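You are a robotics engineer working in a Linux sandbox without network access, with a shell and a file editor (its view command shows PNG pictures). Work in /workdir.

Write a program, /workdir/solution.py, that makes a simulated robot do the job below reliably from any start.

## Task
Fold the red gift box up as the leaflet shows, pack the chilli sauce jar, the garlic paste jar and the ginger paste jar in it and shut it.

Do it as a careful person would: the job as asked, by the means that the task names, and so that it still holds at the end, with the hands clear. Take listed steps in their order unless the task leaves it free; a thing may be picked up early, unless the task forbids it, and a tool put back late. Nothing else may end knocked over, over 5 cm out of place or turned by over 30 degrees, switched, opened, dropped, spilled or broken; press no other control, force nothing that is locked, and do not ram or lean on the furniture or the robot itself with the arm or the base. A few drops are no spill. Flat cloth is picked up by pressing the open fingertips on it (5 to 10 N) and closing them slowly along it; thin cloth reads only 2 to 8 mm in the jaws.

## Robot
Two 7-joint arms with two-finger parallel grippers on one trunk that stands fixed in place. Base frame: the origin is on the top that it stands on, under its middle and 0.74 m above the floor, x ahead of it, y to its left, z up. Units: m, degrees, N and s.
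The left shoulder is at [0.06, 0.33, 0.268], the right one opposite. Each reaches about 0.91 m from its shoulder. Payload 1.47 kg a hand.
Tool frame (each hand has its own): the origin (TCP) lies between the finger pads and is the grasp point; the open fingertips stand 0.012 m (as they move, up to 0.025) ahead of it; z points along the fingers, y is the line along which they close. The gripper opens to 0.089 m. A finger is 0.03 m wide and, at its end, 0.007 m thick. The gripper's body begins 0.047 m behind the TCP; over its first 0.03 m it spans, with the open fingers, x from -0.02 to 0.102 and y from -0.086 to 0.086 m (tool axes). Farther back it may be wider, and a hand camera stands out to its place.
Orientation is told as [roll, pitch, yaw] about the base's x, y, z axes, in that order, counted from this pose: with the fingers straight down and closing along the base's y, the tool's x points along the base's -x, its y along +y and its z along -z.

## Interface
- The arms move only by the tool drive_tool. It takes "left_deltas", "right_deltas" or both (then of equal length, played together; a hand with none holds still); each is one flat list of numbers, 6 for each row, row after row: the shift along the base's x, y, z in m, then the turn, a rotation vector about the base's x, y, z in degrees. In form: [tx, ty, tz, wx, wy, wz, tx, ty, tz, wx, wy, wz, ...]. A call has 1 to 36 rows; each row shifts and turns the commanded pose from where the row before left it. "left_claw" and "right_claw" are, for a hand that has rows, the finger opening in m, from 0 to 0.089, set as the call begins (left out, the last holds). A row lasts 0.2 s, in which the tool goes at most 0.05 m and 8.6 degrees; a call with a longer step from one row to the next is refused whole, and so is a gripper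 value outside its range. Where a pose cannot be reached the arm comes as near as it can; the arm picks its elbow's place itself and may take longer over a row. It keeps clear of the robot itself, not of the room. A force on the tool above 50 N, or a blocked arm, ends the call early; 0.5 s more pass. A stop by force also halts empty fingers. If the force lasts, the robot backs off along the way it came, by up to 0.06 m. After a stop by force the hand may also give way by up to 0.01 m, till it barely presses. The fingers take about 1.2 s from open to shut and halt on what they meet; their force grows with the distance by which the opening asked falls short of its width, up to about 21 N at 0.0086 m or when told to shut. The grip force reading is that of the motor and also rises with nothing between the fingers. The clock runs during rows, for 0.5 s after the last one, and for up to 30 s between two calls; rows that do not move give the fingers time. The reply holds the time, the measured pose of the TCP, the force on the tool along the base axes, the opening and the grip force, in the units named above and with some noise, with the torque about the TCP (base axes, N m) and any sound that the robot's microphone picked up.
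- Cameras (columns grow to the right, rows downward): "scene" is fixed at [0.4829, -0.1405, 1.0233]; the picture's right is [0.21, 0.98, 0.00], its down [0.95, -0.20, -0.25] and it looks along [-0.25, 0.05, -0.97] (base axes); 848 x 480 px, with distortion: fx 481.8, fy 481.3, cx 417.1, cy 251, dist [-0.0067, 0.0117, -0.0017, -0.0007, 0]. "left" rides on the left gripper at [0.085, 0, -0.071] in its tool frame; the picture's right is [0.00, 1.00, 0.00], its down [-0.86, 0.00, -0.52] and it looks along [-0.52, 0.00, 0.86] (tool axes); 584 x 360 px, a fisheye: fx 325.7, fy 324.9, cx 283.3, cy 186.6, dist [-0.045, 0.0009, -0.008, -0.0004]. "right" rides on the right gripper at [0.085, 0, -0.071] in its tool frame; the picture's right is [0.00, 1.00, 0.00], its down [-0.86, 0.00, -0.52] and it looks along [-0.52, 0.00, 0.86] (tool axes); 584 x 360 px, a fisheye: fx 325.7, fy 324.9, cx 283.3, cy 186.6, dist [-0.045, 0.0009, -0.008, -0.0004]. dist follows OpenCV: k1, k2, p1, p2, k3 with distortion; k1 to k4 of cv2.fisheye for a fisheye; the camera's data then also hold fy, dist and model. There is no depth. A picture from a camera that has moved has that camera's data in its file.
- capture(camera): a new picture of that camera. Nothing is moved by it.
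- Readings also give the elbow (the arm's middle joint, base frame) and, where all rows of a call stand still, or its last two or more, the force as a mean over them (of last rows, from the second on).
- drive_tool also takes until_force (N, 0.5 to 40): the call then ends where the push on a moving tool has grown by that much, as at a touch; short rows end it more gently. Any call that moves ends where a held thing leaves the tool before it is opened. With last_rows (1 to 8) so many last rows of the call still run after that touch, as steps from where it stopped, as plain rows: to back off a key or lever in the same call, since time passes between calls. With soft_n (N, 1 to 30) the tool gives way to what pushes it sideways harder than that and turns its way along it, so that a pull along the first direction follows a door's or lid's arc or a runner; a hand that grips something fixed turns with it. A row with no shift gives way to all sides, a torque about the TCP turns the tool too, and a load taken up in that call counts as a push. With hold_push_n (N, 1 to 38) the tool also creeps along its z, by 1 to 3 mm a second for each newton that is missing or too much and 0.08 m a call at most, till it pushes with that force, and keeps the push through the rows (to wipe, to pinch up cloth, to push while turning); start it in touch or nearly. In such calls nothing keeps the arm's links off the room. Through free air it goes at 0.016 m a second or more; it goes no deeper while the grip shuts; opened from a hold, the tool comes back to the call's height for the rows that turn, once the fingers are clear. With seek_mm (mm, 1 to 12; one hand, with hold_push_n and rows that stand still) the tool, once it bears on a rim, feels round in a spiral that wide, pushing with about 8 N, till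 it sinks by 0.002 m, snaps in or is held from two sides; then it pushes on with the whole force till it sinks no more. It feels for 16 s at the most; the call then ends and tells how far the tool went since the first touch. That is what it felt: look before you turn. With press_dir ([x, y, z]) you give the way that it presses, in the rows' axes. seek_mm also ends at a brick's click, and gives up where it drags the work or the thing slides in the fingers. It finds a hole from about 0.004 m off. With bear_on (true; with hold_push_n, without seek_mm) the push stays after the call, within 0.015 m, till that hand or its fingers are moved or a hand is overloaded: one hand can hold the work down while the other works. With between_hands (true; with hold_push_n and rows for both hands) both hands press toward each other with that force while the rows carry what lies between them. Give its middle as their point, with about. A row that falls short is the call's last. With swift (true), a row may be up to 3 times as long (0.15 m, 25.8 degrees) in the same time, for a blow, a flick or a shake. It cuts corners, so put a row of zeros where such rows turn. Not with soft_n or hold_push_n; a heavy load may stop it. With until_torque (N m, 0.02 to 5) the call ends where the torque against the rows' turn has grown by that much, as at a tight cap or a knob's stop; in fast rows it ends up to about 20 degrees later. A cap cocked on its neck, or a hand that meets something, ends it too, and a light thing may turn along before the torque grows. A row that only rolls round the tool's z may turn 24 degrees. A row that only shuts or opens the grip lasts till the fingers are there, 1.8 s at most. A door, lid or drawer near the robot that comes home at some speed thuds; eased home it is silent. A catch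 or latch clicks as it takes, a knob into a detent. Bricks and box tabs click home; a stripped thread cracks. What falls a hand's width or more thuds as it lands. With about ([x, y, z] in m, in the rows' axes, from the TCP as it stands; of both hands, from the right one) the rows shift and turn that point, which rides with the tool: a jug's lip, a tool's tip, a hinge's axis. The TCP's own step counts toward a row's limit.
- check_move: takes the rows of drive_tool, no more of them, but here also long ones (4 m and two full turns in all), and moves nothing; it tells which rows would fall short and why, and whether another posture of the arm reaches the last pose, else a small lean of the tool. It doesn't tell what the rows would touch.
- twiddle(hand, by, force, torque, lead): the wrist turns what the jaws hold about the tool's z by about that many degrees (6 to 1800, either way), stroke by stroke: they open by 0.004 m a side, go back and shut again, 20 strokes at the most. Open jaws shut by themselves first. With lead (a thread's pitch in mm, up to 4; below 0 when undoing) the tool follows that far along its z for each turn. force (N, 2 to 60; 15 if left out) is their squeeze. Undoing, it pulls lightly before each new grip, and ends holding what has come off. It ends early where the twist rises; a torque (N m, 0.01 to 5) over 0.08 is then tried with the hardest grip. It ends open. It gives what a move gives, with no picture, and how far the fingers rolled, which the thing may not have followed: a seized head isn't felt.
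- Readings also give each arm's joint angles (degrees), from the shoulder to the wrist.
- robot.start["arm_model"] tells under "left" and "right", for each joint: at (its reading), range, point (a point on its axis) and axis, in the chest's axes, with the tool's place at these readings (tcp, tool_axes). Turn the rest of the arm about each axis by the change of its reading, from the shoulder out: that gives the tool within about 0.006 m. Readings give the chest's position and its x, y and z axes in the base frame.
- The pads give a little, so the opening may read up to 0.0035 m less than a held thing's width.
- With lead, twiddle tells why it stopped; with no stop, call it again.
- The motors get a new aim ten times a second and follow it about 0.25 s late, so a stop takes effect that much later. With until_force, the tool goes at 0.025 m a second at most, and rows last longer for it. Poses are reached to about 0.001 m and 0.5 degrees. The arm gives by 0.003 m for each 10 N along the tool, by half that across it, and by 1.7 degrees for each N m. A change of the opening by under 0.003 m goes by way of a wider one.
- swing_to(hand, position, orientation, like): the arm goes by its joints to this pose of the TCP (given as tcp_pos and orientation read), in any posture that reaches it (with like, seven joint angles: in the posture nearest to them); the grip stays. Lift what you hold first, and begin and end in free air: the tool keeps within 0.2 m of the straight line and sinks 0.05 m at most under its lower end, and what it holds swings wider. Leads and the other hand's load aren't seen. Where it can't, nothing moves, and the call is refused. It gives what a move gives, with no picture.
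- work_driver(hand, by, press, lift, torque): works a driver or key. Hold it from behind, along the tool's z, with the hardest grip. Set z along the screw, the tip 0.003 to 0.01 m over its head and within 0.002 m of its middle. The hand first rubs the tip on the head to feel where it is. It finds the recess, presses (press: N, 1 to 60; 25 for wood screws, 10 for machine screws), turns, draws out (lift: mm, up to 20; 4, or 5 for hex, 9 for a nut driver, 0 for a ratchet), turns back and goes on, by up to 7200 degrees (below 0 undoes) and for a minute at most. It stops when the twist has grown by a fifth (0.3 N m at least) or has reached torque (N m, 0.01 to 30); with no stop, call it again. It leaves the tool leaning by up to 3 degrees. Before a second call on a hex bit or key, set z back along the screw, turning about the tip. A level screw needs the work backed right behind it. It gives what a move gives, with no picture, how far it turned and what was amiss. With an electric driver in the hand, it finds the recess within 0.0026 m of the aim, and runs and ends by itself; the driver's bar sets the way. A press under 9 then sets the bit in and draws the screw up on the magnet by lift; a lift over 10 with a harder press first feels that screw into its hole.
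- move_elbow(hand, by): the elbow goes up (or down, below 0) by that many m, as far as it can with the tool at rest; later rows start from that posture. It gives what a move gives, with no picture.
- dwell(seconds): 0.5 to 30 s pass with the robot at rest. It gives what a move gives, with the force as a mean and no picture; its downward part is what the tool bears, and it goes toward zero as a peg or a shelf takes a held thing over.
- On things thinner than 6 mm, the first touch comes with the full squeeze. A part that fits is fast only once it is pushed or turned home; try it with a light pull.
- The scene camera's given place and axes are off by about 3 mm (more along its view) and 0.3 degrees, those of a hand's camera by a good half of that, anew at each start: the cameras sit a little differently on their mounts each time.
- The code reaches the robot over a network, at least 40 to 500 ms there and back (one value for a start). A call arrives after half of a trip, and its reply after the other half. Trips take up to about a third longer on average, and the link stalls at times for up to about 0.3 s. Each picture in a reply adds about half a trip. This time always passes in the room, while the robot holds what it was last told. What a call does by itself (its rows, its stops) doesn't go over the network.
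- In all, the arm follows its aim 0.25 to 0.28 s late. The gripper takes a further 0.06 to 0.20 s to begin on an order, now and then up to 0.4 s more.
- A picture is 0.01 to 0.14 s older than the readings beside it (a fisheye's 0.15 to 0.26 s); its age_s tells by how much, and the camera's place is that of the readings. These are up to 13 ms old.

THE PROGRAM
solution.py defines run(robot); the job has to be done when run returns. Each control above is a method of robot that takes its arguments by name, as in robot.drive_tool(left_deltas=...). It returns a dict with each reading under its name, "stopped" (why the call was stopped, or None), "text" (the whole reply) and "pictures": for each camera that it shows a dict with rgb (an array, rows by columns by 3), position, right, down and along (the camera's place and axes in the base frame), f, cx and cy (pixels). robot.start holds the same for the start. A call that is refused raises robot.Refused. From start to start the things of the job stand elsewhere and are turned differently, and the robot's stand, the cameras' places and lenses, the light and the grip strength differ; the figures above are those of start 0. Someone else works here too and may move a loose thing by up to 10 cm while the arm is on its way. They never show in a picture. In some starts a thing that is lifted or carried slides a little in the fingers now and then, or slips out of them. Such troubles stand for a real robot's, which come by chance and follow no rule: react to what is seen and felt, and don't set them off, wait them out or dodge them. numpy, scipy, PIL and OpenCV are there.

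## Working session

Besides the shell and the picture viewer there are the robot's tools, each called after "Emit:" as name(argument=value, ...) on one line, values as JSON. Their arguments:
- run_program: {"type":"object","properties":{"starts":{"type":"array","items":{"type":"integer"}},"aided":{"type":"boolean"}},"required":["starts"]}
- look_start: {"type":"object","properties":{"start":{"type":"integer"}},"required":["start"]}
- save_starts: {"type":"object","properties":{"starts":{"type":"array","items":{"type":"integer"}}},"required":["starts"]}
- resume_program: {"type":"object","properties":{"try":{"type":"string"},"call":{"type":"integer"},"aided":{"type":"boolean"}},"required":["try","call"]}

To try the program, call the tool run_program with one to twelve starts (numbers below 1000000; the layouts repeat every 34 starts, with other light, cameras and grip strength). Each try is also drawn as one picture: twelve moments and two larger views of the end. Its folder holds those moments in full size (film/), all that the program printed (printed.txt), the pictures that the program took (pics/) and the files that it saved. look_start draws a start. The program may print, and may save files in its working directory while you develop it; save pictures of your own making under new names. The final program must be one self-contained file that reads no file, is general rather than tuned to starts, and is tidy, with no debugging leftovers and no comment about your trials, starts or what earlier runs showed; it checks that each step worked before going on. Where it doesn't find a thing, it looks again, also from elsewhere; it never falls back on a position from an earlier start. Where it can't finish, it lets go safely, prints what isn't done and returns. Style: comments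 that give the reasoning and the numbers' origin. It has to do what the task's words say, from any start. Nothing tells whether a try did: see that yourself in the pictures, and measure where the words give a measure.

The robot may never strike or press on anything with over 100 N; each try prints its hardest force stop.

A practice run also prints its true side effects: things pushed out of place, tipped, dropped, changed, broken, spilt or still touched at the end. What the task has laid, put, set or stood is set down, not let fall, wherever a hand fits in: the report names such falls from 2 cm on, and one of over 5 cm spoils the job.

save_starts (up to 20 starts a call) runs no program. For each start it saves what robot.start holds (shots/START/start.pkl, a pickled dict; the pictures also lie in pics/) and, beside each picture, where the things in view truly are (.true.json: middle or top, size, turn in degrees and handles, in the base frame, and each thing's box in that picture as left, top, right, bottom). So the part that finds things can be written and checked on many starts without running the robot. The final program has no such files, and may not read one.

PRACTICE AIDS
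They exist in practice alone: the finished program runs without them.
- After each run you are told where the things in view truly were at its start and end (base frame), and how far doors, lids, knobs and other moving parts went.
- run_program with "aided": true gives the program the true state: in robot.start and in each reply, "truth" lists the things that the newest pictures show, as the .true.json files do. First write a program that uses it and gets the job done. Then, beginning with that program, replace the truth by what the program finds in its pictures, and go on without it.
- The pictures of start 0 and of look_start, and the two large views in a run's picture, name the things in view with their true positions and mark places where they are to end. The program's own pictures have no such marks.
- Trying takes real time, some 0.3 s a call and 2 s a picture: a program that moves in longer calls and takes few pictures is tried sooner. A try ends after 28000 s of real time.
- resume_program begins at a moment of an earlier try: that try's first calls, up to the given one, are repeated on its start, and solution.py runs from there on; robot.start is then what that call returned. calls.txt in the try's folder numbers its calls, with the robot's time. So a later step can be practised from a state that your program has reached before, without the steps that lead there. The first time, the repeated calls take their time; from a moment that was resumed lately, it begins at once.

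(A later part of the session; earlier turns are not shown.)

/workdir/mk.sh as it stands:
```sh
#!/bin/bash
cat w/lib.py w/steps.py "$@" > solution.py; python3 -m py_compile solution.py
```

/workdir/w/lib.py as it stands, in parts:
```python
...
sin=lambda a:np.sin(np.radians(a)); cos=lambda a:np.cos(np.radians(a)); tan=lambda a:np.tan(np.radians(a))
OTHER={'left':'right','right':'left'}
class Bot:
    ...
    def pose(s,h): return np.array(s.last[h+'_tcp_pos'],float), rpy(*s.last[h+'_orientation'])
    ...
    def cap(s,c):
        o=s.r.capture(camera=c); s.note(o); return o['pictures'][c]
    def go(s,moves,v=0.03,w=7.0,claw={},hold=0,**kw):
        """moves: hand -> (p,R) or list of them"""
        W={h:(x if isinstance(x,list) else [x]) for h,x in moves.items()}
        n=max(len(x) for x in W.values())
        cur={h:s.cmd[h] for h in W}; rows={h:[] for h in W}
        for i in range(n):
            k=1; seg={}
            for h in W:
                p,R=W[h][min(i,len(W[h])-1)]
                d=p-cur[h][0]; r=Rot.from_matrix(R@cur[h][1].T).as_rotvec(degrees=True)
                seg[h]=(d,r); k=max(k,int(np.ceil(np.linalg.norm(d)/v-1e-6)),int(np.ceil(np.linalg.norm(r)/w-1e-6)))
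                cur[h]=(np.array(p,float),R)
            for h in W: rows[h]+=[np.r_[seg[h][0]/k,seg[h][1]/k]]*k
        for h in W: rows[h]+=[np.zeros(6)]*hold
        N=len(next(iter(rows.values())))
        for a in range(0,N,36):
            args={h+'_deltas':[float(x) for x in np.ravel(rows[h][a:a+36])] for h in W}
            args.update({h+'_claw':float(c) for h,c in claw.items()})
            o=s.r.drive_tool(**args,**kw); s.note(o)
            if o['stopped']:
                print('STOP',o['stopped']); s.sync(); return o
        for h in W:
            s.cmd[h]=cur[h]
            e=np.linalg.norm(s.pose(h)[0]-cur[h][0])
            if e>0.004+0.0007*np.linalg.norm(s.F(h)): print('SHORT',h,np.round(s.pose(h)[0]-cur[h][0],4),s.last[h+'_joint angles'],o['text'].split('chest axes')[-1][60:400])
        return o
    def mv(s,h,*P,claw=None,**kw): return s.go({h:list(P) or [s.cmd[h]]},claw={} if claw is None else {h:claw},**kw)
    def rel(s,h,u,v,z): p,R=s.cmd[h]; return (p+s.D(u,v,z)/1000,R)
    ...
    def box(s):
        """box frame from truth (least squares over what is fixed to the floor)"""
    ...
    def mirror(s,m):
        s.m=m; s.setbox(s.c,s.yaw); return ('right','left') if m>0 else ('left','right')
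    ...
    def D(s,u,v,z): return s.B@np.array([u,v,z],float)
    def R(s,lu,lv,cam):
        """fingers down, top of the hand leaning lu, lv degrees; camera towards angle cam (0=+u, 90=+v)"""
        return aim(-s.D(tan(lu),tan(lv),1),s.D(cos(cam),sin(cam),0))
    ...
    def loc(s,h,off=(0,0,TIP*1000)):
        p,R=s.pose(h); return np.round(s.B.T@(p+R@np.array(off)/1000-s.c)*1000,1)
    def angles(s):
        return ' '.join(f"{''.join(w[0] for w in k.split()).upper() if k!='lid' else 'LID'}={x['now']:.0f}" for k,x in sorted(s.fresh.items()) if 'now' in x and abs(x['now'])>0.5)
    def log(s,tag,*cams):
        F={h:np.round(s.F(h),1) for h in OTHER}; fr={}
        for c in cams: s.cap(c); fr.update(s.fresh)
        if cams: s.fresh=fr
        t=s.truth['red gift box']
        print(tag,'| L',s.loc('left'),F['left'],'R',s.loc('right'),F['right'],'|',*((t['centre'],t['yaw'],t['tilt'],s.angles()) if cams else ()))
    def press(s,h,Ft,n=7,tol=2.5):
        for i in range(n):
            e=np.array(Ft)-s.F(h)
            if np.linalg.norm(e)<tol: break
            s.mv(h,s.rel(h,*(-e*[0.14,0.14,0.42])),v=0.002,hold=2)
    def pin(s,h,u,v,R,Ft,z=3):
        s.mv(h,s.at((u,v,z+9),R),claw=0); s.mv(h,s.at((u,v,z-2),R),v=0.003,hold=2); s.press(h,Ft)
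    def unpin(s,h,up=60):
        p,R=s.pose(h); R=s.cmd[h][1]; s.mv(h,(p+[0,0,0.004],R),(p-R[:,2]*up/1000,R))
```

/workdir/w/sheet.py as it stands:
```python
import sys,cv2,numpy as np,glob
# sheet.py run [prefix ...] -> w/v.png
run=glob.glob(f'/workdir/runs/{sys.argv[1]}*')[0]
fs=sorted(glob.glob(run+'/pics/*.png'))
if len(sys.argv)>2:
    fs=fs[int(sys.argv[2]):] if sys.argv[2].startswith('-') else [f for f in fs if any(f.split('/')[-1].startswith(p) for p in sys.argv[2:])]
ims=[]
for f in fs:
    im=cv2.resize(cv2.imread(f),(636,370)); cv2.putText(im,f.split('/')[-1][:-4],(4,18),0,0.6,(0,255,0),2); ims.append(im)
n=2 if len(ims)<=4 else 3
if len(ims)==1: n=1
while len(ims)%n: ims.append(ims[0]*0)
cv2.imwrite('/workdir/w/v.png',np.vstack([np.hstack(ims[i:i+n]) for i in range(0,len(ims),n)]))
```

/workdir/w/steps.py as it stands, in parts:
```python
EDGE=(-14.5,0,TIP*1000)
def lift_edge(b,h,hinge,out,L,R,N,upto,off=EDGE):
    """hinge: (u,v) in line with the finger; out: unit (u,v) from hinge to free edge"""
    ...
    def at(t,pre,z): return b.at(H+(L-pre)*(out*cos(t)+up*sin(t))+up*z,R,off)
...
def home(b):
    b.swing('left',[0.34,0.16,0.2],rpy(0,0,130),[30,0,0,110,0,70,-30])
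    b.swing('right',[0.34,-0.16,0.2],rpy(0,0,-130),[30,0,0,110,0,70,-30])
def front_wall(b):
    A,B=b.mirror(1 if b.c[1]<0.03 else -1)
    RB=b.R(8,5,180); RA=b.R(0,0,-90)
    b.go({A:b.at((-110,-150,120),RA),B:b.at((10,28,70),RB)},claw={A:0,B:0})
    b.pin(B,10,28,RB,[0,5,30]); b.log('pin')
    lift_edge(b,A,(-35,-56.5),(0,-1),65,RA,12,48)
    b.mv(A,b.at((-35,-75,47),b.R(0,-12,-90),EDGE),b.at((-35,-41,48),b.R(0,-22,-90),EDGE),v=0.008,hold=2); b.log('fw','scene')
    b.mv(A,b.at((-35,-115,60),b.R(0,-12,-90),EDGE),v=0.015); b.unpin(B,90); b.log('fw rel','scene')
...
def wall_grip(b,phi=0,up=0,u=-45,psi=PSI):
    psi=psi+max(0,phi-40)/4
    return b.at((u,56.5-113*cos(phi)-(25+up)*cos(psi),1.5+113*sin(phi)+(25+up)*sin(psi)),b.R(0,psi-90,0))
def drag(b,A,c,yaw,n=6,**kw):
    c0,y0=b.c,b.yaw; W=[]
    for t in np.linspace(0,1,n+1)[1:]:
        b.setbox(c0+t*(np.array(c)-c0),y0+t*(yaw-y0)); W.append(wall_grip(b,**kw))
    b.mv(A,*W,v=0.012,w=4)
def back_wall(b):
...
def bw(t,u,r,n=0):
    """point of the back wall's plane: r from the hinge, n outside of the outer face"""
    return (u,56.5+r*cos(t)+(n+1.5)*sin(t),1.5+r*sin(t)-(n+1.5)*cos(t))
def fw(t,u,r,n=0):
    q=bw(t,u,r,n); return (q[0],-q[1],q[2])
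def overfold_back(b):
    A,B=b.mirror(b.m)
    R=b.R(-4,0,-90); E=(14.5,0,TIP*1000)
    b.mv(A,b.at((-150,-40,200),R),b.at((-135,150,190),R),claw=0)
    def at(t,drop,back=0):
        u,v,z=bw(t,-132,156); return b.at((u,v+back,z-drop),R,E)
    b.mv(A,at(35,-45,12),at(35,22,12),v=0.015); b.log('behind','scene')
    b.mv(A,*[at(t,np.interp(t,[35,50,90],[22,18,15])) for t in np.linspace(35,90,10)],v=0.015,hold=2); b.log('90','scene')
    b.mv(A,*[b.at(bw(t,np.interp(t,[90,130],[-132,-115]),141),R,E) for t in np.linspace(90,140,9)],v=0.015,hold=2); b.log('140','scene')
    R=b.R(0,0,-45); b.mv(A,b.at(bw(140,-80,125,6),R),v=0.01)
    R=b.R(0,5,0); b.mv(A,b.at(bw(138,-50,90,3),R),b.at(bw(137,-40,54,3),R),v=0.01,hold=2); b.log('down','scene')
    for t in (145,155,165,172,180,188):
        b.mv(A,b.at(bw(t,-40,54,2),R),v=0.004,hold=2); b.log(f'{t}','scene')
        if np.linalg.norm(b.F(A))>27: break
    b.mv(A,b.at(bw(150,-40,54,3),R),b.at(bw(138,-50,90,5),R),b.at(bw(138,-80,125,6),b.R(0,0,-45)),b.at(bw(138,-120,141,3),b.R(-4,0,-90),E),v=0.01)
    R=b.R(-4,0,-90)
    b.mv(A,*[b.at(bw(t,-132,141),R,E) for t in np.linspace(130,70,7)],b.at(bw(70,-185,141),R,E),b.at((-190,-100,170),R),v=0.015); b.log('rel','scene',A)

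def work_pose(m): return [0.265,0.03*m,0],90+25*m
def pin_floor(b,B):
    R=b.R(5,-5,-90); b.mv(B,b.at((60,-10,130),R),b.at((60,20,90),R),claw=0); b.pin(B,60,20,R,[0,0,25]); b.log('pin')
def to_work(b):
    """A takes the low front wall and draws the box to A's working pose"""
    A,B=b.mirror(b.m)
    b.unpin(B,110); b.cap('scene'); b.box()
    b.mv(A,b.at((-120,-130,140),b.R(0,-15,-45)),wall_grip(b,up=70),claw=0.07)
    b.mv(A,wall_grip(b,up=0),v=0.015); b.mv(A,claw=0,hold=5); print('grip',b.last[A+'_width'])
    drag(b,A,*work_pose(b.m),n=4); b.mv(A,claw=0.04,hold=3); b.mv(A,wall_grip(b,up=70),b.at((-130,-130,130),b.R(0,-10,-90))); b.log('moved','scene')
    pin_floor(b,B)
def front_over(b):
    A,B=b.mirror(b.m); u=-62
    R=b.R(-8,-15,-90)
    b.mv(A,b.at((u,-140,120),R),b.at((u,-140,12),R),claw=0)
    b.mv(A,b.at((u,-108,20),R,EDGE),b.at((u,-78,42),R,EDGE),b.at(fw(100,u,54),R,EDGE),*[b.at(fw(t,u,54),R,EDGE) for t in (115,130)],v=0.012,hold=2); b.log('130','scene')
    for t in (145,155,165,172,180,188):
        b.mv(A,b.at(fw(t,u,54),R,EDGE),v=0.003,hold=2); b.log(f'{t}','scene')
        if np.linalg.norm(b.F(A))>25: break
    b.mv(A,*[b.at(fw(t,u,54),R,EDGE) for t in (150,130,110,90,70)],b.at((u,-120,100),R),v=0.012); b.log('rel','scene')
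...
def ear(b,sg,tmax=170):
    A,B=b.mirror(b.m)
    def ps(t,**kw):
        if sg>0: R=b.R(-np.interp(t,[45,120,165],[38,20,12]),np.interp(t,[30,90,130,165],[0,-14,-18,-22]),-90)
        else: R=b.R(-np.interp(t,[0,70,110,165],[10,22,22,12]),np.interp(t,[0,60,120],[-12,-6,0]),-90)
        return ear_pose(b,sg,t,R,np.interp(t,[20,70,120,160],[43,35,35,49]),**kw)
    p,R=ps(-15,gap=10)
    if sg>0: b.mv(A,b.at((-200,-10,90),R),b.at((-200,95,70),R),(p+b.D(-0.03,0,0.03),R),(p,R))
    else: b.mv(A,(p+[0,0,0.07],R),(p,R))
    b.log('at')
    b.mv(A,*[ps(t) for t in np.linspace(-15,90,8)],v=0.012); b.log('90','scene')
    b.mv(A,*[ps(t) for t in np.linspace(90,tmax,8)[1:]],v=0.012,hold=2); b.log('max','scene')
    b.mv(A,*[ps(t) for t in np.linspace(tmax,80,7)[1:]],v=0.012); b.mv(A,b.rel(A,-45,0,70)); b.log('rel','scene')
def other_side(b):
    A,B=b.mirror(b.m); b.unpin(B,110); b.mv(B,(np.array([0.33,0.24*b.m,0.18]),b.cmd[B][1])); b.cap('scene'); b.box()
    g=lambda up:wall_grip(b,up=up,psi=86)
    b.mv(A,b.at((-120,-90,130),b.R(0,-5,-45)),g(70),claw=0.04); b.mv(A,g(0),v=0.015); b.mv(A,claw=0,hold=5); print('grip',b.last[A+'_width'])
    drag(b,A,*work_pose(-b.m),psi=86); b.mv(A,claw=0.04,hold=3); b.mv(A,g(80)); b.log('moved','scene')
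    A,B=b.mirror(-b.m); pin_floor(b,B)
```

Emit:
run_program(starts=[7], aided=true)

```text
start 7: the program ran to its end; ended at 45 s after 25 calls; force stops 1, the hardest at 50 N; side effects: gift is still touched; picture: runs/029_start7/film.png
truly, at the start (base frame, m): red gift box middle [0.271, 0.104, 0.002], turned 108.0 degrees; chilli sauce jar middle [0.332, 0.442, 0.02], turned 41.0 degrees; red gift box inside top [0.267, 0.103, 0.003], turned 108.0 degrees; garlic paste jar middle [0.227, 0.437, 0.02], turned 171.0 degrees; ginger paste jar middle [0.085, -0.189, 0.02], turned -48.0 degrees; red gift box left front ear middle [0.392, 0.018, 0.002], turned to -0.0 degrees (shut 90.0, open 0.0); red gift box left wall top middle [0.323, -0.054, 0.002], turned to 0.0 degrees (shut 90.0, open 0.0); red gift box left outer wall middle [0.312, -0.02, 0.002], turned to -0.0 degrees (shut 90.0, open 0.0); red gift box left inner wall middle [0.335, -0.088, 0.002], turned to 0.0 degrees (shut 90.0, open 0.0); red gift box front wall middle [0.355, 0.132, 0.002], turned to 0.0 degrees (shut 90.0, open 0.0); red gift box left back ear middle [0.226, -0.037, 0.002], turned to 0.0 degrees (shut 90.0, open 0.0); red gift box right inner wall middle [0.207, 0.296, 0.002], turned to 0.0 degrees (shut 90.0, open 0.0); red gift box right front ear middle [0.316, 0.246, 0.002], turned to -0.0 degrees (shut 90.0, open 0.0); red gift box right wall top middle [0.218, 0.263, 0.002], turned to 0.0 degrees (shut 90.0, open 0.0); red gift box back wall middle [0.186, 0.076, 0.002], turned to -0.0 degrees (shut 90.0, open 0.0); red gift box right outer wall middle [0.23, 0.228, 0.002], turned to -0.0 degrees (shut 90.0, open 0.0)
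truly, at the end (base frame, m): red gift box middle [0.274, 0.107, 0.002], turned 108.0 degrees; chilli sauce jar middle [0.332, 0.442, 0.02], turned 41.0 degrees; red gift box inside top [0.27, 0.106, 0.003], turned 108.0 degrees; garlic paste jar middle [0.227, 0.437, 0.02], turned 171.0 degrees; ginger paste jar middle [0.085, -0.189, 0.02], turned -48.0 degrees; red gift box back wall middle [0.189, 0.079, 0.002], turned to 0.0 degrees (shut 90.0, open 0.0); red gift box left back ear middle [0.228, -0.034, 0.002], turned to 0.1 degrees (shut 90.0, open 0.0); red gift box left outer wall middle [0.315, -0.017, 0.002], turned to 0.1 degrees (shut 90.0, open 0.0); red gift box front wall middle [0.358, 0.135, 0.002], turned to 0.0 degrees (shut 90.0, open 0.0); red gift box lid middle [0.106, 0.052, 0.002], turned to -0.0 degrees (shut 90.0, open 0.0); red gift box right back ear middle [0.152, 0.194, 0.002], turned to 0.0 degrees (shut 90.0, open 0.0); red gift box right outer wall middle [0.232, 0.232, 0.002], turned to 0.0 degrees (shut 90.0, open 0.0); red gift box left wall top middle [0.326, -0.051, 0.002], turned to -0.0 degrees (shut 90.0, open 0.0); red gift box left front ear middle [0.395, 0.021, 0.002], turned to 0.0 degrees (shut 90.0, open 0.0); red gift box left lid wing middle [0.141, -0.054, 0.002], turned to 0.0 degrees (shut 90.0, open 0.0); red gift box right front ear middle [0.319, 0.249, 0.002], turned to -0.0 degrees (shut 90.0, open 0.0)
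truly, parts that move: red gift box left front ear turns from 90 (shut) to 0 (open) degrees: -0 at the start, -0 to -0 on the way, 0 at the end; red gift box left wall top turns from 90 (shut) to 0 (open) degrees: 0 at the start, 0 to 0 on the way, -0 at the end; red gift box left outer wall turns from 90 (shut) to 0 (open) degrees: -0 at the start, -0 to 0.1 on the way, 0.1 at the end; red gift box left inner wall turns from 90 (shut) to 0 (open) degrees: 0 at the start, 0 to 0 on the way, -0 at the end; red gift box front wall turns from 90 (shut) to 0 (open) degrees: 0 at the start, 0 to 0 on the way, 0 at the end; red gift box left back ear turns from 90 (shut) to 0 (open) degrees: 0 at the start, 0 to 0.1 on the way, 0.1 at the end; red gift box right inner wall turns from 90 (shut) to 0 (open) degrees: 0 at the start, 0 to 0 on the way, 0 at the end; red gift box right front ear turns from 90 (shut) to 0 (open) degrees: -0 at the start, -0 to -0 on the way, -0 at the end
SHORT right [0.0023 0.0039 0.0027] [66.0, 13.3, -0.5, 139.9, 6.4, 17.6, -49.0] 
0 [ 9.2 26.3  5. ] [-0.4  1.6  6.3] [-0.06, -0.01, 0.02] 0.0001 [ 0.1  0.1 -0. ]
1 [ 9.2 26.2  4.9] [1.8 2.5 9.5] [-0.14, 0.0, -0.01] 0.0001 [ 0.1 -0.  -0.1]
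2 [ 9.1 26.1  4.7] [ 3.3  4.4 13.9] [-0.24, 0.03, -0.02] 0.0001 [ 0.1 -0.1 -0.1]
3 [ 9.1 26.1  4.7] [ 2.3  5.8 16. ] [-0.29, 0.02, -0.08] 0.0001 [ 0.1 -0.  -0.1]
4 [ 9.4 25.8  4.5] [ 4.3  6.3 18.7] [-0.37, 0.0, -0.07] 0.0001 [-0.  -0.2 -0.2]
5 [ 9.3 25.7  4.5] [ 4.6  7.3 20.6] [-0.38, 0.03, -0.1] 0.0001 [ 0.1 -0.1 -0.2]
6 [ 9.2 25.7  4.5] [ 6.   8.  23.3] [-0.43, 0.07, -0.1] 0.0001 [-0.  -0.2 -0.2]
7 [ 9.2 25.6  4.5] [ 5.1  8.8 25. ] [-0.46, 0.05, -0.12] 0.0001 [ 0.1 -0.2 -0.2]
8 [ 9.1 25.5  4.4] [ 7.6  9.7 29.8] [-0.62, 0.05, -0.13] 0.0001 [-0.  -0.4 -0.3]
STOP stopped in row 3 (right hand): the force on the tool passed its limit at 50 N (the readings are from after the stop); the commanded pose is now the measured one
9 [ 8.9 23.9  5. ] [ 6.5 11.  31.2] [-0.1, 0.0, -0.03] 0.0001 [ 0.1 -0.4 -0.3]
10 [ 8.7 23.7  4.8] [2.3 1.2 6.3] [-0.12, 0.0, -0.02] 0.0001 [ 0.2 -0.3 -0.3]
11 [ 8.5 23.3  4.8] [1.6 2.7 8.5] [-0.14, 0.05, -0.03] 0.0001 [ 0.1 -0.3 -0.3]
12 [ 8.4 23.2  4.8] [ 2.1  3.  10.4] [-0.19, 0.0, -0.05] 0.0001 [ 0.2 -0.3 -0.3]
13 [ 8.4 23.2  4.7] [ 3.9  2.6 12.2] [-0.24, -0.04, -0.05] 0.0001 [ 0.3 -0.4 -0.3]
[ 8.  28.4  4.5] [ 6.5  7.8 25.5] 84, 0.3995, 0.5514]
right_tcp_pos: [0.2456, 0.0836, 0.0285]
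right_orientation: [5.2, 7.9, -70.8]
right_wrist_force: [-5.7, -8.6, 24.5]
right_mean force: [-5.4, -8.66, 25.48]
right_still pressing with: 25
right_ft_torque: [-0.47, -0.01, -0.09]
right_width: 0.0001
right_grip_force: 14.2
right_joint angles: [68.0, 14.6, -1.9, 140.6, 7.6, 15.6, -49.7]
right_elbow: [0.1082, -0.2116, 0.5385]
right joints allow a turn about the tool's z of: [270.0, -180.0]
chest position: [-0.0001, 0.0, 0.2679]
chest axes: [[1.0, 0.0, 0.0002], [0.0, 1.0, 0.0], [-0.0002, 0.0, 1.0]]
stops so far: 1, the hardest at 50 N
[ 8.  28.3  4.5] [ 6.1  7.3 23.9]
[ 7.9 28.2  4.5] [ 6.   7.4 24.3]
[ 7.8 28.1  4.5] [ 5.9  7.1 24.2]
```

```bash
cd /workdir
python3 - <<'E'
s=open('/workdir/w/lib.py').read()
a=s.index('    def press('); c=s.index('    def pin(')
s=s[:a]+'''    def press(s,h,Ft,n=14,tol=2.5):
        Ft=np.array(Ft,float)
        for i in range(n):
            F=s.F(h); e=Ft-F
            if np.linalg.norm(e)<tol: break
            e[:2]=Ft[:2]*min(1,F[2]/Ft[2])-F[:2]
            e[2]=np.clip(e[2],-7,7 if np.linalg.norm(e[:2])<2+0.15*F[2] else 1)
            s.mv(h,s.rel(h,*(-e*[0.25,0.25,0.45])),v=0.002,hold=2)
        print('press',i,np.round(s.F(h),1))
'''+s[c:]
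s=s.replace("if e>0.004+0.0007*np.linalg.norm(s.F(h)): print('SHORT',h,np.round(s.pose(h)[0]-cur[h][0],4),s.last[h+'_joint angles'],o['text'].split('chest axes')[-1][60:400])","if e>0.007+0.0007*np.linalg.norm(s.F(h)): print('SHORT',h,np.round(s.pose(h)[0]-cur[h][0],4),s.last[h+'_joint angles'],o['text'].split('chest axes')[-1][60:400])")
a=s.index('    def log('); c=s.index('    def press(')
s=s[:a]+'''    def log(s,tag,*cams):
        f=lambda x:','.join(f'{y:.0f}' for y in x); g=lambda x:','.join(f'{y:.1f}' for y in x)
        txt=' '.join(f"{h[0].upper()} {f(s.loc(h))} F {g(s.F(h))}" for h in OTHER); fr={}
        for c in cams: s.cap(c); fr.update(s.fresh)
        if cams: s.fresh=fr
        t=s.truth['red gift box']
        print(tag,'|',txt,'|',*((f(np.array(t['centre'])*1000),t['yaw'],t['tilt'],s.angles()) if cams else ()))
    def ang(s,k): return s.truth[k]['now']
'''+s[c:]
open('/workdir/w/lib.py','w').write(s)
s=open('/workdir/w/steps.py').read()
s=s.replace('''    for t in (145,155,165,172,180,188):
        b.mv(A,b.at(bw(t,-40,54,2),R),v=0.004,hold=2); b.log(f'{t}','scene')
        if np.linalg.norm(b.F(A))>27: break
''','''    crush(b,A,lambda t:b.at(bw(t,-40,54,2),R))
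''')
s=s.replace('''    for t in (145,155,165,172,180,188):
        b.mv(A,b.at(fw(t,u,54),R,EDGE),v=0.003,hold=2); b.log(f'{t}','scene')
        if np.linalg.norm(b.F(A))>25: break
''','''    crush(b,A,lambda t:b.at(fw(t,u,54),R,EDGE),EDGE,29)
''')
s=s.replace('def overfold_back','''def crush(b,A,pose,off=(0,0,TIP*1000),zt=30):
    t=146
    for i in range(8):
        b.mv(A,pose(t),v=0.003,hold=2); z=b.loc(A,off)[2]
        if z<zt+0.8 or np.linalg.norm(b.F(A))>32: break
        t+=np.clip((z-zt)*2,2,9)
    b.log(f'crush {t:.0f} {z}','scene')
def overfold_back''')
a=s.index('def to_work'); c=s.index('def front_over')
s=s[:a]+s[c:]
a=s.index('def other_side')
s=s[:a]+'''def to_work(b,m):
    A,B=b.mirror(b.m); b.unpin(B,110); b.mv(B,(np.array([0.33,0.24*b.m,0.18]),b.cmd[B][1])); b.cap('scene'); b.box()
    g=lambda up:wall_grip(b,up=up,psi=86)
    b.mv(A,b.at((-120,-90,130),b.R(0,-5,-45)),g(70),claw=0.04); b.mv(A,g(0),v=0.015); b.mv(A,claw=0,hold=5); print('grip',b.last[A+'_width'])
    assert b.last[A+'_width']>0.0015
    drag(b,A,*work_pose(m),psi=86); b.mv(A,claw=0.04,hold=3); b.mv(A,g(80),b.at((-130,-90,140),b.R(0,-5,-90))); b.log('moved','scene')
    A,B=b.mirror(m); pin_floor(b,B)
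'''
s=s.replace("lift_edge(b,A,(-35,-56.5),(0,-1),65,RA,12,48)","lift_edge(b,A,(-35,-56.5),(0,-1),65,RA,11,48)")
s=s.replace("; b.log('behind','scene')","").replace("; b.log('90','scene')\n    b.mv(A,*[b.at(bw","\n    b.mv(A,*[b.at(bw").replace("; b.log('140','scene')","").replace("; b.log('down','scene')","").replace("; b.log('130','scene')","")
open('/workdir/w/steps.py','w').write(s)
E
cat > w/e9.py <<'E'
def run(robot):
    b=Bot(robot); b.cap('scene'); print(b.box())
    home(b); front_wall(b); b.box(); back_wall(b); overfold_back(b); print('-----')
    A,B=b.mirror(b.m); b.unpin(B,110); b.cap('scene'); b.box(); pin_floor(b,B); front_over(b); assert b.ang('front wall')>75
    to_work(b,b.m); ear(b,1); ear(b,-1)
    to_work(b,-b.m); ear(b,1); ear(b,-1)
    A,B=b.mirror(b.m); b.unpin(B,110); b.log('end','scene',A)
E
./mk.sh w/e9.py
cat > last.sh <<'E'
#!/bin/bash
d=$(ls -d /workdir/runs/* | tail -1); head -${1:-40} $d/printed.txt | cut -c1-${2:-200}
E
chmod +x last.sh
```

```text
(no output)
```

Emit:
run_program(starts=[7], aided=true)

```text
start 7: the program ran to its end; ended at 338 s after 167 calls; force stops 2, the hardest at 50 N; side effects: none; picture: runs/030_start7/film.png
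truly, at the start (base frame, m): red gift box middle [0.271, 0.104, 0.002], turned 108.0 degrees; chilli sauce jar middle [0.332, 0.442, 0.02], turned 41.0 degrees; red gift box inside top [0.267, 0.103, 0.003], turned 108.0 degrees; garlic paste jar middle [0.227, 0.437, 0.02], turned 171.0 degrees; ginger paste jar middle [0.085, -0.189, 0.02], turned -48.0 degrees; red gift box left front ear middle [0.392, 0.018, 0.002], turned to -0.0 degrees (shut 90.0, open 0.0); red gift box left wall top middle [0.323, -0.054, 0.002], turned to 0.0 degrees (shut 90.0, open 0.0); red gift box left outer wall middle [0.312, -0.02, 0.002], turned to -0.0 degrees (shut 90.0, open 0.0); red gift box left inner wall middle [0.335, -0.088, 0.002], turned to 0.0 degrees (shut 90.0, open 0.0); red gift box front wall middle [0.355, 0.132, 0.002], turned to 0.0 degrees (shut 90.0, open 0.0); red gift box left back ear middle [0.226, -0.037, 0.002], turned to 0.0 degrees (shut 90.0, open 0.0); red gift box right inner wall middle [0.207, 0.296, 0.002], turned to 0.0 degrees (shut 90.0, open 0.0); red gift box right front ear middle [0.316, 0.246, 0.002], turned to -0.0 degrees (shut 90.0, open 0.0); red gift box right wall top middle [0.218, 0.263, 0.002], turned to 0.0 degrees (shut 90.0, open 0.0); red gift box back wall middle [0.186, 0.076, 0.002], turned to -0.0 degrees (shut 90.0, open 0.0); red gift box right outer wall middle [0.23, 0.228, 0.002], turned to -0.0 degrees (shut 90.0, open 0.0)
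truly, at the end (base frame, m): red gift box middle [0.234, 0.023, 0.002], turned 91.0 degrees; chilli sauce jar middle [0.332, 0.442, 0.02], turned 41.0 degrees; red gift box inside top [0.23, 0.023, 0.003], turned 91.0 degrees; garlic paste jar middle [0.227, 0.437, 0.02], turned 171.0 degrees; ginger paste jar middle [0.066, -0.177, 0.02], turned -53.0 degrees; red gift box right lid wing middle [0.158, 0.119, 0.123], turned to 63.1 degrees (shut 90.0, open 0.0); red gift box left front ear middle [0.302, -0.095, 0.032], turned to -15.0 degrees (shut 90.0, open 0.0); red gift box right back ear middle [0.187, 0.131, 0.037], turned to 54.7 degrees (shut 90.0, open 0.0); red gift box lid middle [0.14, 0.021, 0.116], turned to -6.0 degrees (shut 90.0, open 0.0); red gift box right front ear middle [0.297, 0.143, 0.032], turned to -15.1 degrees (shut 90.0, open 0.0); red gift box front wall middle [0.293, 0.024, 0.034], turned to 85.2 degrees (shut 90.0, open 0.0); red gift box back wall middle [0.169, 0.021, 0.033], turned to 74.8 degrees (shut 90.0, open 0.0); red gift box right outer wall middle [0.231, 0.154, 0.002], turned to 0.1 degrees (shut 90.0, open 0.0); red gift box tuck flap middle [0.11, 0.02, 0.194], turned to -0.0 degrees (shut 90.0, open 0.0); red gift box right wall top middle [0.23, 0.189, 0.002], turned to -0.1 degrees (shut 90.0, open 0.0); red gift box left outer wall middle [0.237, -0.108, 0.002], turned to 0.1 degrees (shut 90.0, open 0.0)
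truly, parts that move: red gift box left front ear turns from 90 (shut) to 0 (open) degrees: -0 at the start, -44.4 to -0 on the way, -15 at the end; red gift box left wall top turns from 90 (shut) to 0 (open) degrees: 0 at the start, -0.3 to 0.5 on the way, -0.1 at the end; red gift box left outer wall turns from 90 (shut) to 0 (open) degrees: -0 at the start, -0.1 to 0.5 on the way, 0.1 at the end; red gift box left inner wall turns from 90 (shut) to 0 (open) degrees: 0 at the start, 0 to 0.6 on the way, -0 at the end; red gift box front wall turns from 90 (shut) to 0 (open) degrees: 0 at the start, -6.5 to 151.5 on the way, 85.2 at the end; red gift box left back ear turns from 90 (shut) to 0 (open) degrees: 0 at the start, -28.5 to 171.4 on the way, 92.3 at the end; red gift box right inner wall turns from 90 (shut) to 0 (open) degrees: 0 at the start, -0.1 to 0.3 on the way, -0.1 at the end; red gift box right front ear turns from 90 (shut) to 0 (open) degrees: -0 at the start, -44.4 to -0 on the way, -15.1 at the end
 0.1,0.2,0.1 R 60,20,4 F 0.6,-1.1,23.5 |
at | L -132,95,15 F -0.8,0.6,3.4 R 60,20,4 F 1.3,-0.4,23.8 |
90 | L -114,21,16 F -22.3,5.9,8.9 R 65,17,4 F 11.6,-8.5,29.7 | 276,-47,2 51.0 0 BW=86 FW=86 LBE=-12 LFE=-21 RBE=75 RLW=95
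STOP stopped in row 7 (right hand): the force on the tool passed its limit at 50 N (the readings are from after the stop); the commanded pose is now the measured one
max | L -81,16,18 F 2.4,1.1,-1.0 R 68,20,5 F 0.3,0.5,1.5 | 247,-94,2 48.0 0 BW=81 FW=84 LBE=-12 LID=-7 RBE=55 RFE=-21 RLW=76
rel | L -159,25,85 F 0.1,0.3,0.4 R 68,20,5 F 0.3,-0.0,0.9 | 240,-103,2 50.0 0 BW=80 FW=84 LBE=-12 LFE=-21 LID=-6 RBE=55 RLW=66
at | L -133,-94,14 F -0.6,-0.2,0.3 R 68,20,5 F 0.5,0.4,0.0 |
90 | L -107,-23,15 F -0.5,0.5,-0.1 R 68,20,5 F -0.0,0.2,-0.1 | 240,-103,2 50.0 0 BW=80 FW=84 LBE=-12 LID=-6 RBE=55 RFE=-21 RLW=66
max | L -52,-32,14 F -0.2,0.0,0.1 R 68,20,5 F -0.0,0.2,1.1 | 240,-106,2 49.0 0 BW=80 FW=84 LBE=-12 LID=-6 RBE=84 RFE=-21 RLW=66
rel | L -160,-22,86 F -1.0,0.2,0.2 R 68,20,5 F 0.9,-0.2,1.4 | 240,-106,2 49.0 0 BW=79 FW=84 LBE=-12 LID=-6 RBE=55 RFE=-21 RLW=66
grip 0.0026
moved | L -131,-94,139 F -0.3,0.5,0.1 R 271,55,154 F -0.3,0.4,-0.1 | 269,32,2 115.0 0 FW=86 LBE=-12 RBE=55 RFE=-21 RLW=66
press 10 [-0.4 -0.1 24.8]
pin | L 62,15,4 F -0.4,-0.1,24.8 R -271,55,154 F 0.1,0.4,0.1 |
at | L 62,15,4 F 0.1,3.8,26.0 R -131,94,16 F 0.4,-0.7,0.0 |
90 | L 62,15,4 F -0.6,2.4,26.0 R -103,21,14 F -0.3,1.6,1.0 | 270,32,2 115.0 0 BW=79 FW=86 LBE=93 LFE=-21 LLW=1 RBE=55 RFE=-21
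max | L 62,15,4 F -0.2,2.3,25.5 R -51,34,14 F 0.3,-0.3,-0.0 | 270,32,2 115.0 0 BW=75 FW=86 LBE=171 LLW=1 LID=-6 RBE=55 RFE=-21 RLW=63
rel | L 62,15,4 F -0.5,1.7,25.6 R -159,21,86 F -0.2,0.3,-0.1 | 270,32,2 115.0 0 BW=75 FW=86 LBE=92 LLW=1 RBE=55 RFE=-21
STOP stopped in row 8 (left hand): the force on the tool passed its limit at 50 N (the readings are from after the stop); the commanded pose is now the measured one
at | L 62,14,4 F 0.3,0.6,1.5 R -135,-111,40 F -0.1,0.9,-0.7 |
90 | L 62,14,4 F 0.0,0.3,1.9 R -103,-23,17 F -0.2,-1.0,0.2 | 244,22,2 97.0 0 BW=75 FW=86 LBE=92 LFE=-15 RBE=55 RFE=-15 RLW=63
max | L 62,14,4 F 0.8,-0.1,2.2 R -51,-32,18 F 0.0,0.1,0.1 | 234,23,2 92.0 0 BW=75 FW=85 LBE=92 LFE=-15 LID=-6 RBE=55 RFE=-15 RLW=63
rel | L 62,14,4 F 0.8,-0.2,2.7 R -155,-26,87 F 0.1,0.2,-0.1 | 234,23,2 91.0 0 BW=75 FW=85 LBE=92 LFE=-15 LID=-6 RBE=55 RFE=-15 RLW=63
end | L 74,6,112 F 0.1,0.9,-0.2 R -155,-27,87 F 0.1,-0.2,0.1 | 234,23,2 91.0 0 BW=75 FW=85 LFE=-15 LID=-6 RBE=55 RFE=-15 RLW=63
```

```bash
cd /workdir; ./last.sh 30
```

```text
(array([0.271, 0.104, 0.   ]), np.float64(108.3317122547148))
press 6 [ 2.   5.4 28.8]
pin | L -110,-151,121 F -0.3,-0.1,-0.1 R 10,27,4 F 2.0,5.4,28.8 |
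edge 3 5.0 -0.6 [ -35.4 -122.2    0.5] [ -3.1 -11.8  -0.2]
 lift 16.0 10.6
 lift 32.0 10.3
 lift 48.0 12.2
fw | L -35,-56,43 F -2.0,-1.9,11.5 R 10,27,4 F 0.4,4.1,27.2 | 271,104,2 108.0 0 FW=109
fw rel | L -36,-130,55 F -0.4,-0.1,0.2 R 23,34,96 F -0.2,0.2,-0.7 | 271,104,2 108.0 0 FW=57
grip 0.0029
drag | L -47,-69,27 F -1.2,0.6,3.8 R 155,98,175 F 0.2,0.7,0.3 |
press 4 [ 0.4  1.5 16.3]
pin | L -46,-69,27 F -1.7,0.4,4.6 R 20,106,3 F 0.4,1.5,16.3 |
floor | L -47,45,142 F -6.0,-2.7,6.3 R 20,106,3 F 1.1,2.2,18.0 | 298,-38,58 90.0 87 BW=87 FW=-6 LID=1
press 5 [ 0.4  2.1 23.7]
pin | L -45,-68,27 F -0.3,-1.3,4.4 R 209,29,4 F 0.4,2.1,23.7 |
let go | L -46,-92,89 F 0.0,0.1,-0.1 R 209,29,4 F 0.7,2.8,23.8 | 306,-40,2 90.0 0 BW=34 FW=26
crush 162 30.3 | L -38,4,30 F -5.6,6.4,21.2 R 209,28,4 F 1.4,1.1,23.1 | 313,-40,2 88.0 0 BW=149 FW=25 LBE=-28 LID=1 RBE=-28 RLW=2
rel | L -193,-102,170 F -0.4,0.1,0.9 R 209,28,4 F 0.6,1.0,22.0 | 313,-40,2 88.0 0 BW=86 LBE=-12 RLW=2
-----
press 8 [-0.7  1.4 25.3]
pin | L -197,-89,169 F -0.0,0.0,-0.3 R 60,18,3 F -0.7,1.4,25.3 |
crush 161 28.5 | L -62,-25,25 F -1.9,-5.3,14.0 R 60,19,3 F 0.5,0.8,25.7 | 312,-40,2 89.0 0 BW=82 FW=152 LBE=-12 LFE=-44 RBE=-12 RFE=-44
rel | L -64,-122,100 F -0.6,0.2,-0.6 R 60,19,3 F 0.5,0.6,26.3 | 312,-40,2 89.0 0 BW=82 FW=86 LBE=-12 LFE=-21 LID=1 RBE=-12 RFE=-21
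grip 0.0028
moved | L -131,-90,139 F 0.0,0.1,0.1 R 164,-144,157 F 0.2,0.1,-0.2 | 264,-31,2 65.0 0 FW=86 LFE=-21 LID=1 RBE=-12 RFE=-21 RLW=1
press 6 [ 0.6 -1.1 23.5]
pin | L -131,-90,139 F 0.1,0.2,0.1 R 60,20,4 F 0.6,-1.1,23.5 |
at | L -132,95,15 F -0.8,0.6,3.4 R 60,20,4 F 1.3,-0.4,23.8 |
90 | L -114,21,16 F -22.3,5.9,8.9 R 65,17,4 F 11.6,-8.5,29.7 | 276,-47,2 51.0 0 BW=86 FW=86 LBE=-12 LFE=-21 RBE=75 RLW=95
```

```bash
cd /workdir; ls runs/030_start7/pics | grep png | tr '\n' ' '; grep -n capture runs/030_start7/calls.txt | cut -d: -f2 | cut -d' ' -f1 | tr '\n' ' '; python3 - <<'E'
import glob
fs=sorted(glob.glob('/workdir/runs/030_start7/pics/*scene.png')); print([f[-13:-10] for f in fs])
E
```

```text
000_left.png 000_right.png 000_scene.png 001_scene.png 029_scene.png 032_scene.png 050_scene.png 070_scene.png 083_scene.png 087_scene.png 088_left.png 090_scene.png 110_scene.png 112_scene.png 115_scene.png 123_scene.png 136_scene.png 138_scene.png 141_scene.png 144_scene.png 146_scene.png 149_scene.png 152_scene.png 160_scene.png 177_scene.png 179_scene.png 182_scene.png 185_scene.png 187_scene.png 190_scene.png 192_scene.png 193_right.png 1 23 26 39 55 65 68 69 71 88 90 93 100 112 114 117 120 122 125 128 135 151 153 156 159 161 164 166 167 ['000', '001', '029', '032', '050', '070', '083', '087', '090', '110', '112', '115', '123', '136', '138', '141', '144', '146', '149', '152', '160', '177', '179', '182', '185', '187', '190', '192']
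```

```bash
cd /workdir; python3 w/sheet.py 030 123 136 177 179 182 185
```

```text
(no output)
```

View /workdir/w/v.png

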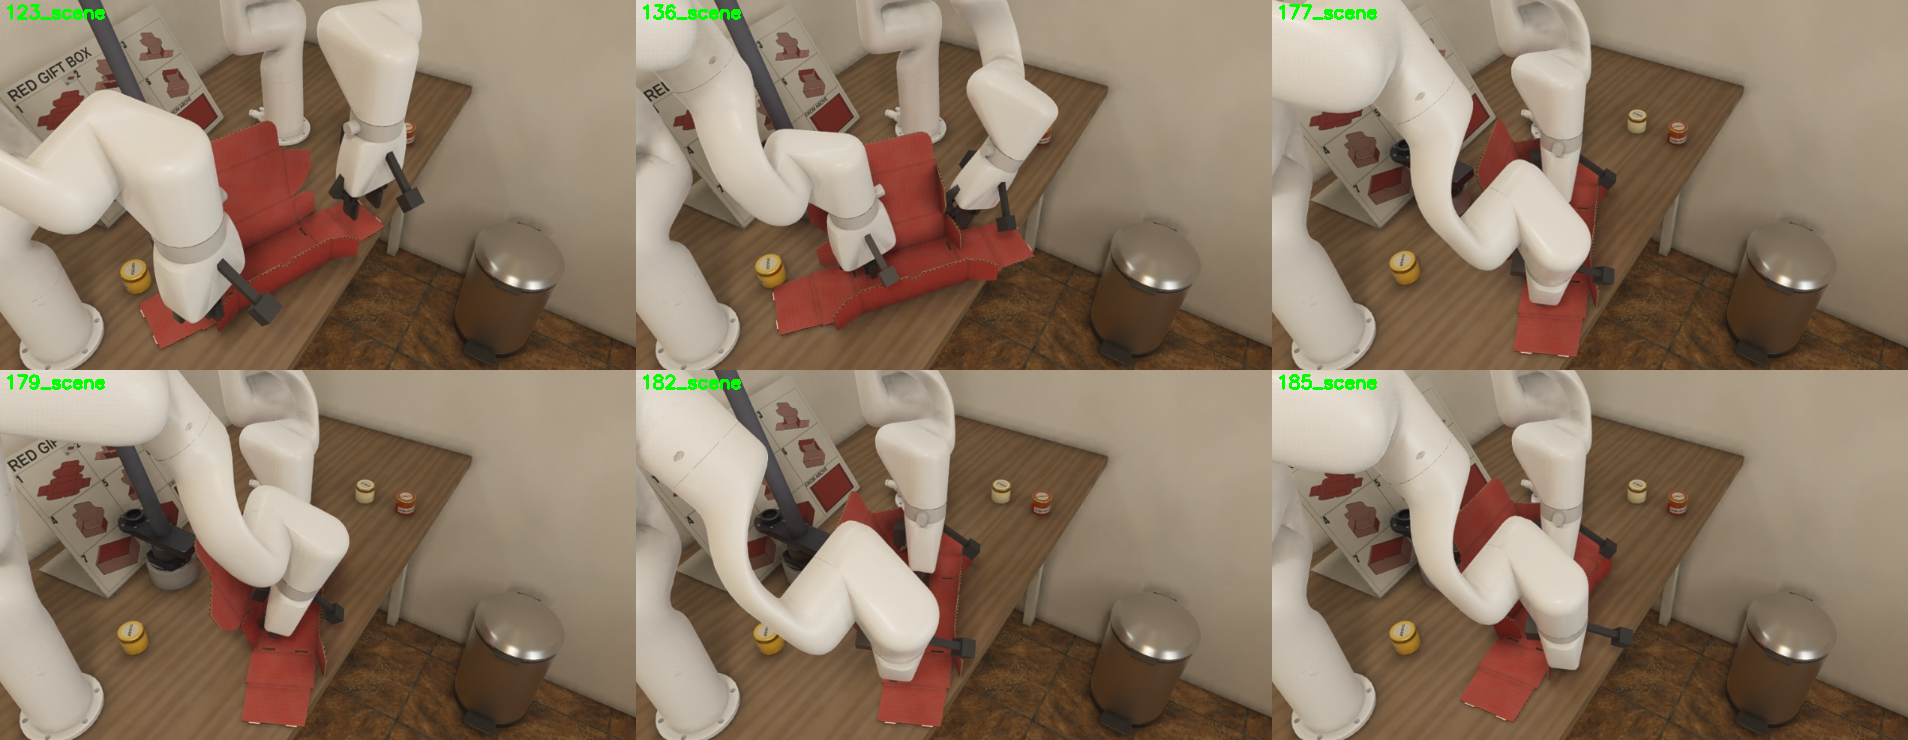

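```bash
cd /workdir
python3 - <<'E'
s=open('/workdir/w/steps.py').read()
s=s.replace("R=b.R(5,-5,-90); b.mv(B,b.at((60,-10,130),R),b.at((60,20,90),R),claw=0); b.pin(B,60,20,R,[0,0,25]); b.log('pin')",
 "R=b.R(5,-15,-90); b.mv(B,b.at((62,-30,130),R),b.at((62,0,90),R),claw=0); b.pin(B,62,20,R,[0,0,22],z=7); b.log('pin')")
s=s.replace('''    p,R=ps(-15,gap=10)
    if sg>0: b.mv(A,b.at((-200,-10,90),R),b.at((-200,95,70),R),(p+b.D(-0.03,0,0.03),R),(p,R))
    else: b.mv(A,(p+[0,0,0.07],R),(p,R))
''','''    p,R=ps(-20,gap=10)
    if sg>0: b.mv(A,b.at((-200,-10,100),R),b.at((-200,95,70),R),claw=0); b.mv(A,(p+b.D(-0.03,0,0.02),R),(p,R),v=0.015)
    else: b.mv(A,(p+[0,0,0.075],R),claw=0); b.mv(A,(p,R),v=0.015)
''').replace("np.linspace(-15,90,8)","np.linspace(-20,90,8)")
s+='''
def side(b):
    A,B=b.mirror(b.m); v=-3
    R=b.R(0,-8,-90); sy=np.sign(R[:,1]@b.D(1,0,0)); Y=(6,sy*6.5,TIP*1000)
    R=b.R(0,0,-90); Y=(0,sy*6.5,TIP*1000)
    b.mv(A,b.at((-245,v,90),R),claw=0)
    lift_edge(b,A,(-98.3,0),(-1,0),135.2,R,5,45,Y); b.log('45','scene')
    def plate(t,r): return (-98.3-r*cos(t)-1.5*sin(t),v,1.5+r*sin(t)-1.5*cos(t))
    b.mv(A,*[b.at(plate(t,r),b.R(-l,-5,-90),Y) for t,r,l in ((55,130,15),(65,122,20),(78,116,15),(91,112,10))],v=0.012,hold=2); b.log('90','scene')
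    Y=(0,sy*29,22.8)
    def over(g,d=44,l=0): return b.at((-95+d*sin(g)-1.5*cos(g),v,66.6+d*cos(g)+1.5*sin(g)),b.R(-l,-5,-90),Y)
    b.mv(A,over(15,l=10),claw=0.045,hold=4); b.log('open','scene')
    b.mv(A,*[over(g,l=np.interp(g,[15,70],[10,0])) for g in np.linspace(15,90,7)[1:]],v=0.012,hold=2); b.log('flat','scene')
    R=b.R(0,-5,-90); O=(0,-sy*22.5,22.8)
    b.mv(A,b.at((-104,v,50),R,O),v=0.006,hold=2); b.log('down','scene')
    b.mv(A,b.at((-100,v,25),R,O),v=0.006,hold=2); b.log('down','scene')
    for w in (30,18,9):
        o=b.mv(A,b.at((-100+w/2,v,25),R),claw=w/1000 if w>9 else 0,v=0.004,hold=3); b.log(f'{w} {o[A+"_width"]} {o[A+"_grip_force"]}','scene'); print(o['text'].split('chest axes')[-1][60:300])
'''
open('/workdir/w/steps.py','w').write(s)
E
cat > w/e12.py <<'E'
def run(robot):
    b=Bot(robot); b.m=-1; b.cap('scene'); b.box(); A,B=b.mirror(-1)
    pin_floor(b,B); ear(b,1); ear(b,-1)
    to_work(b,-b.m); ear(b,1); ear(b,-1); side(b)
E
./mk.sh w/e12.py
```

```text
(no output)
```

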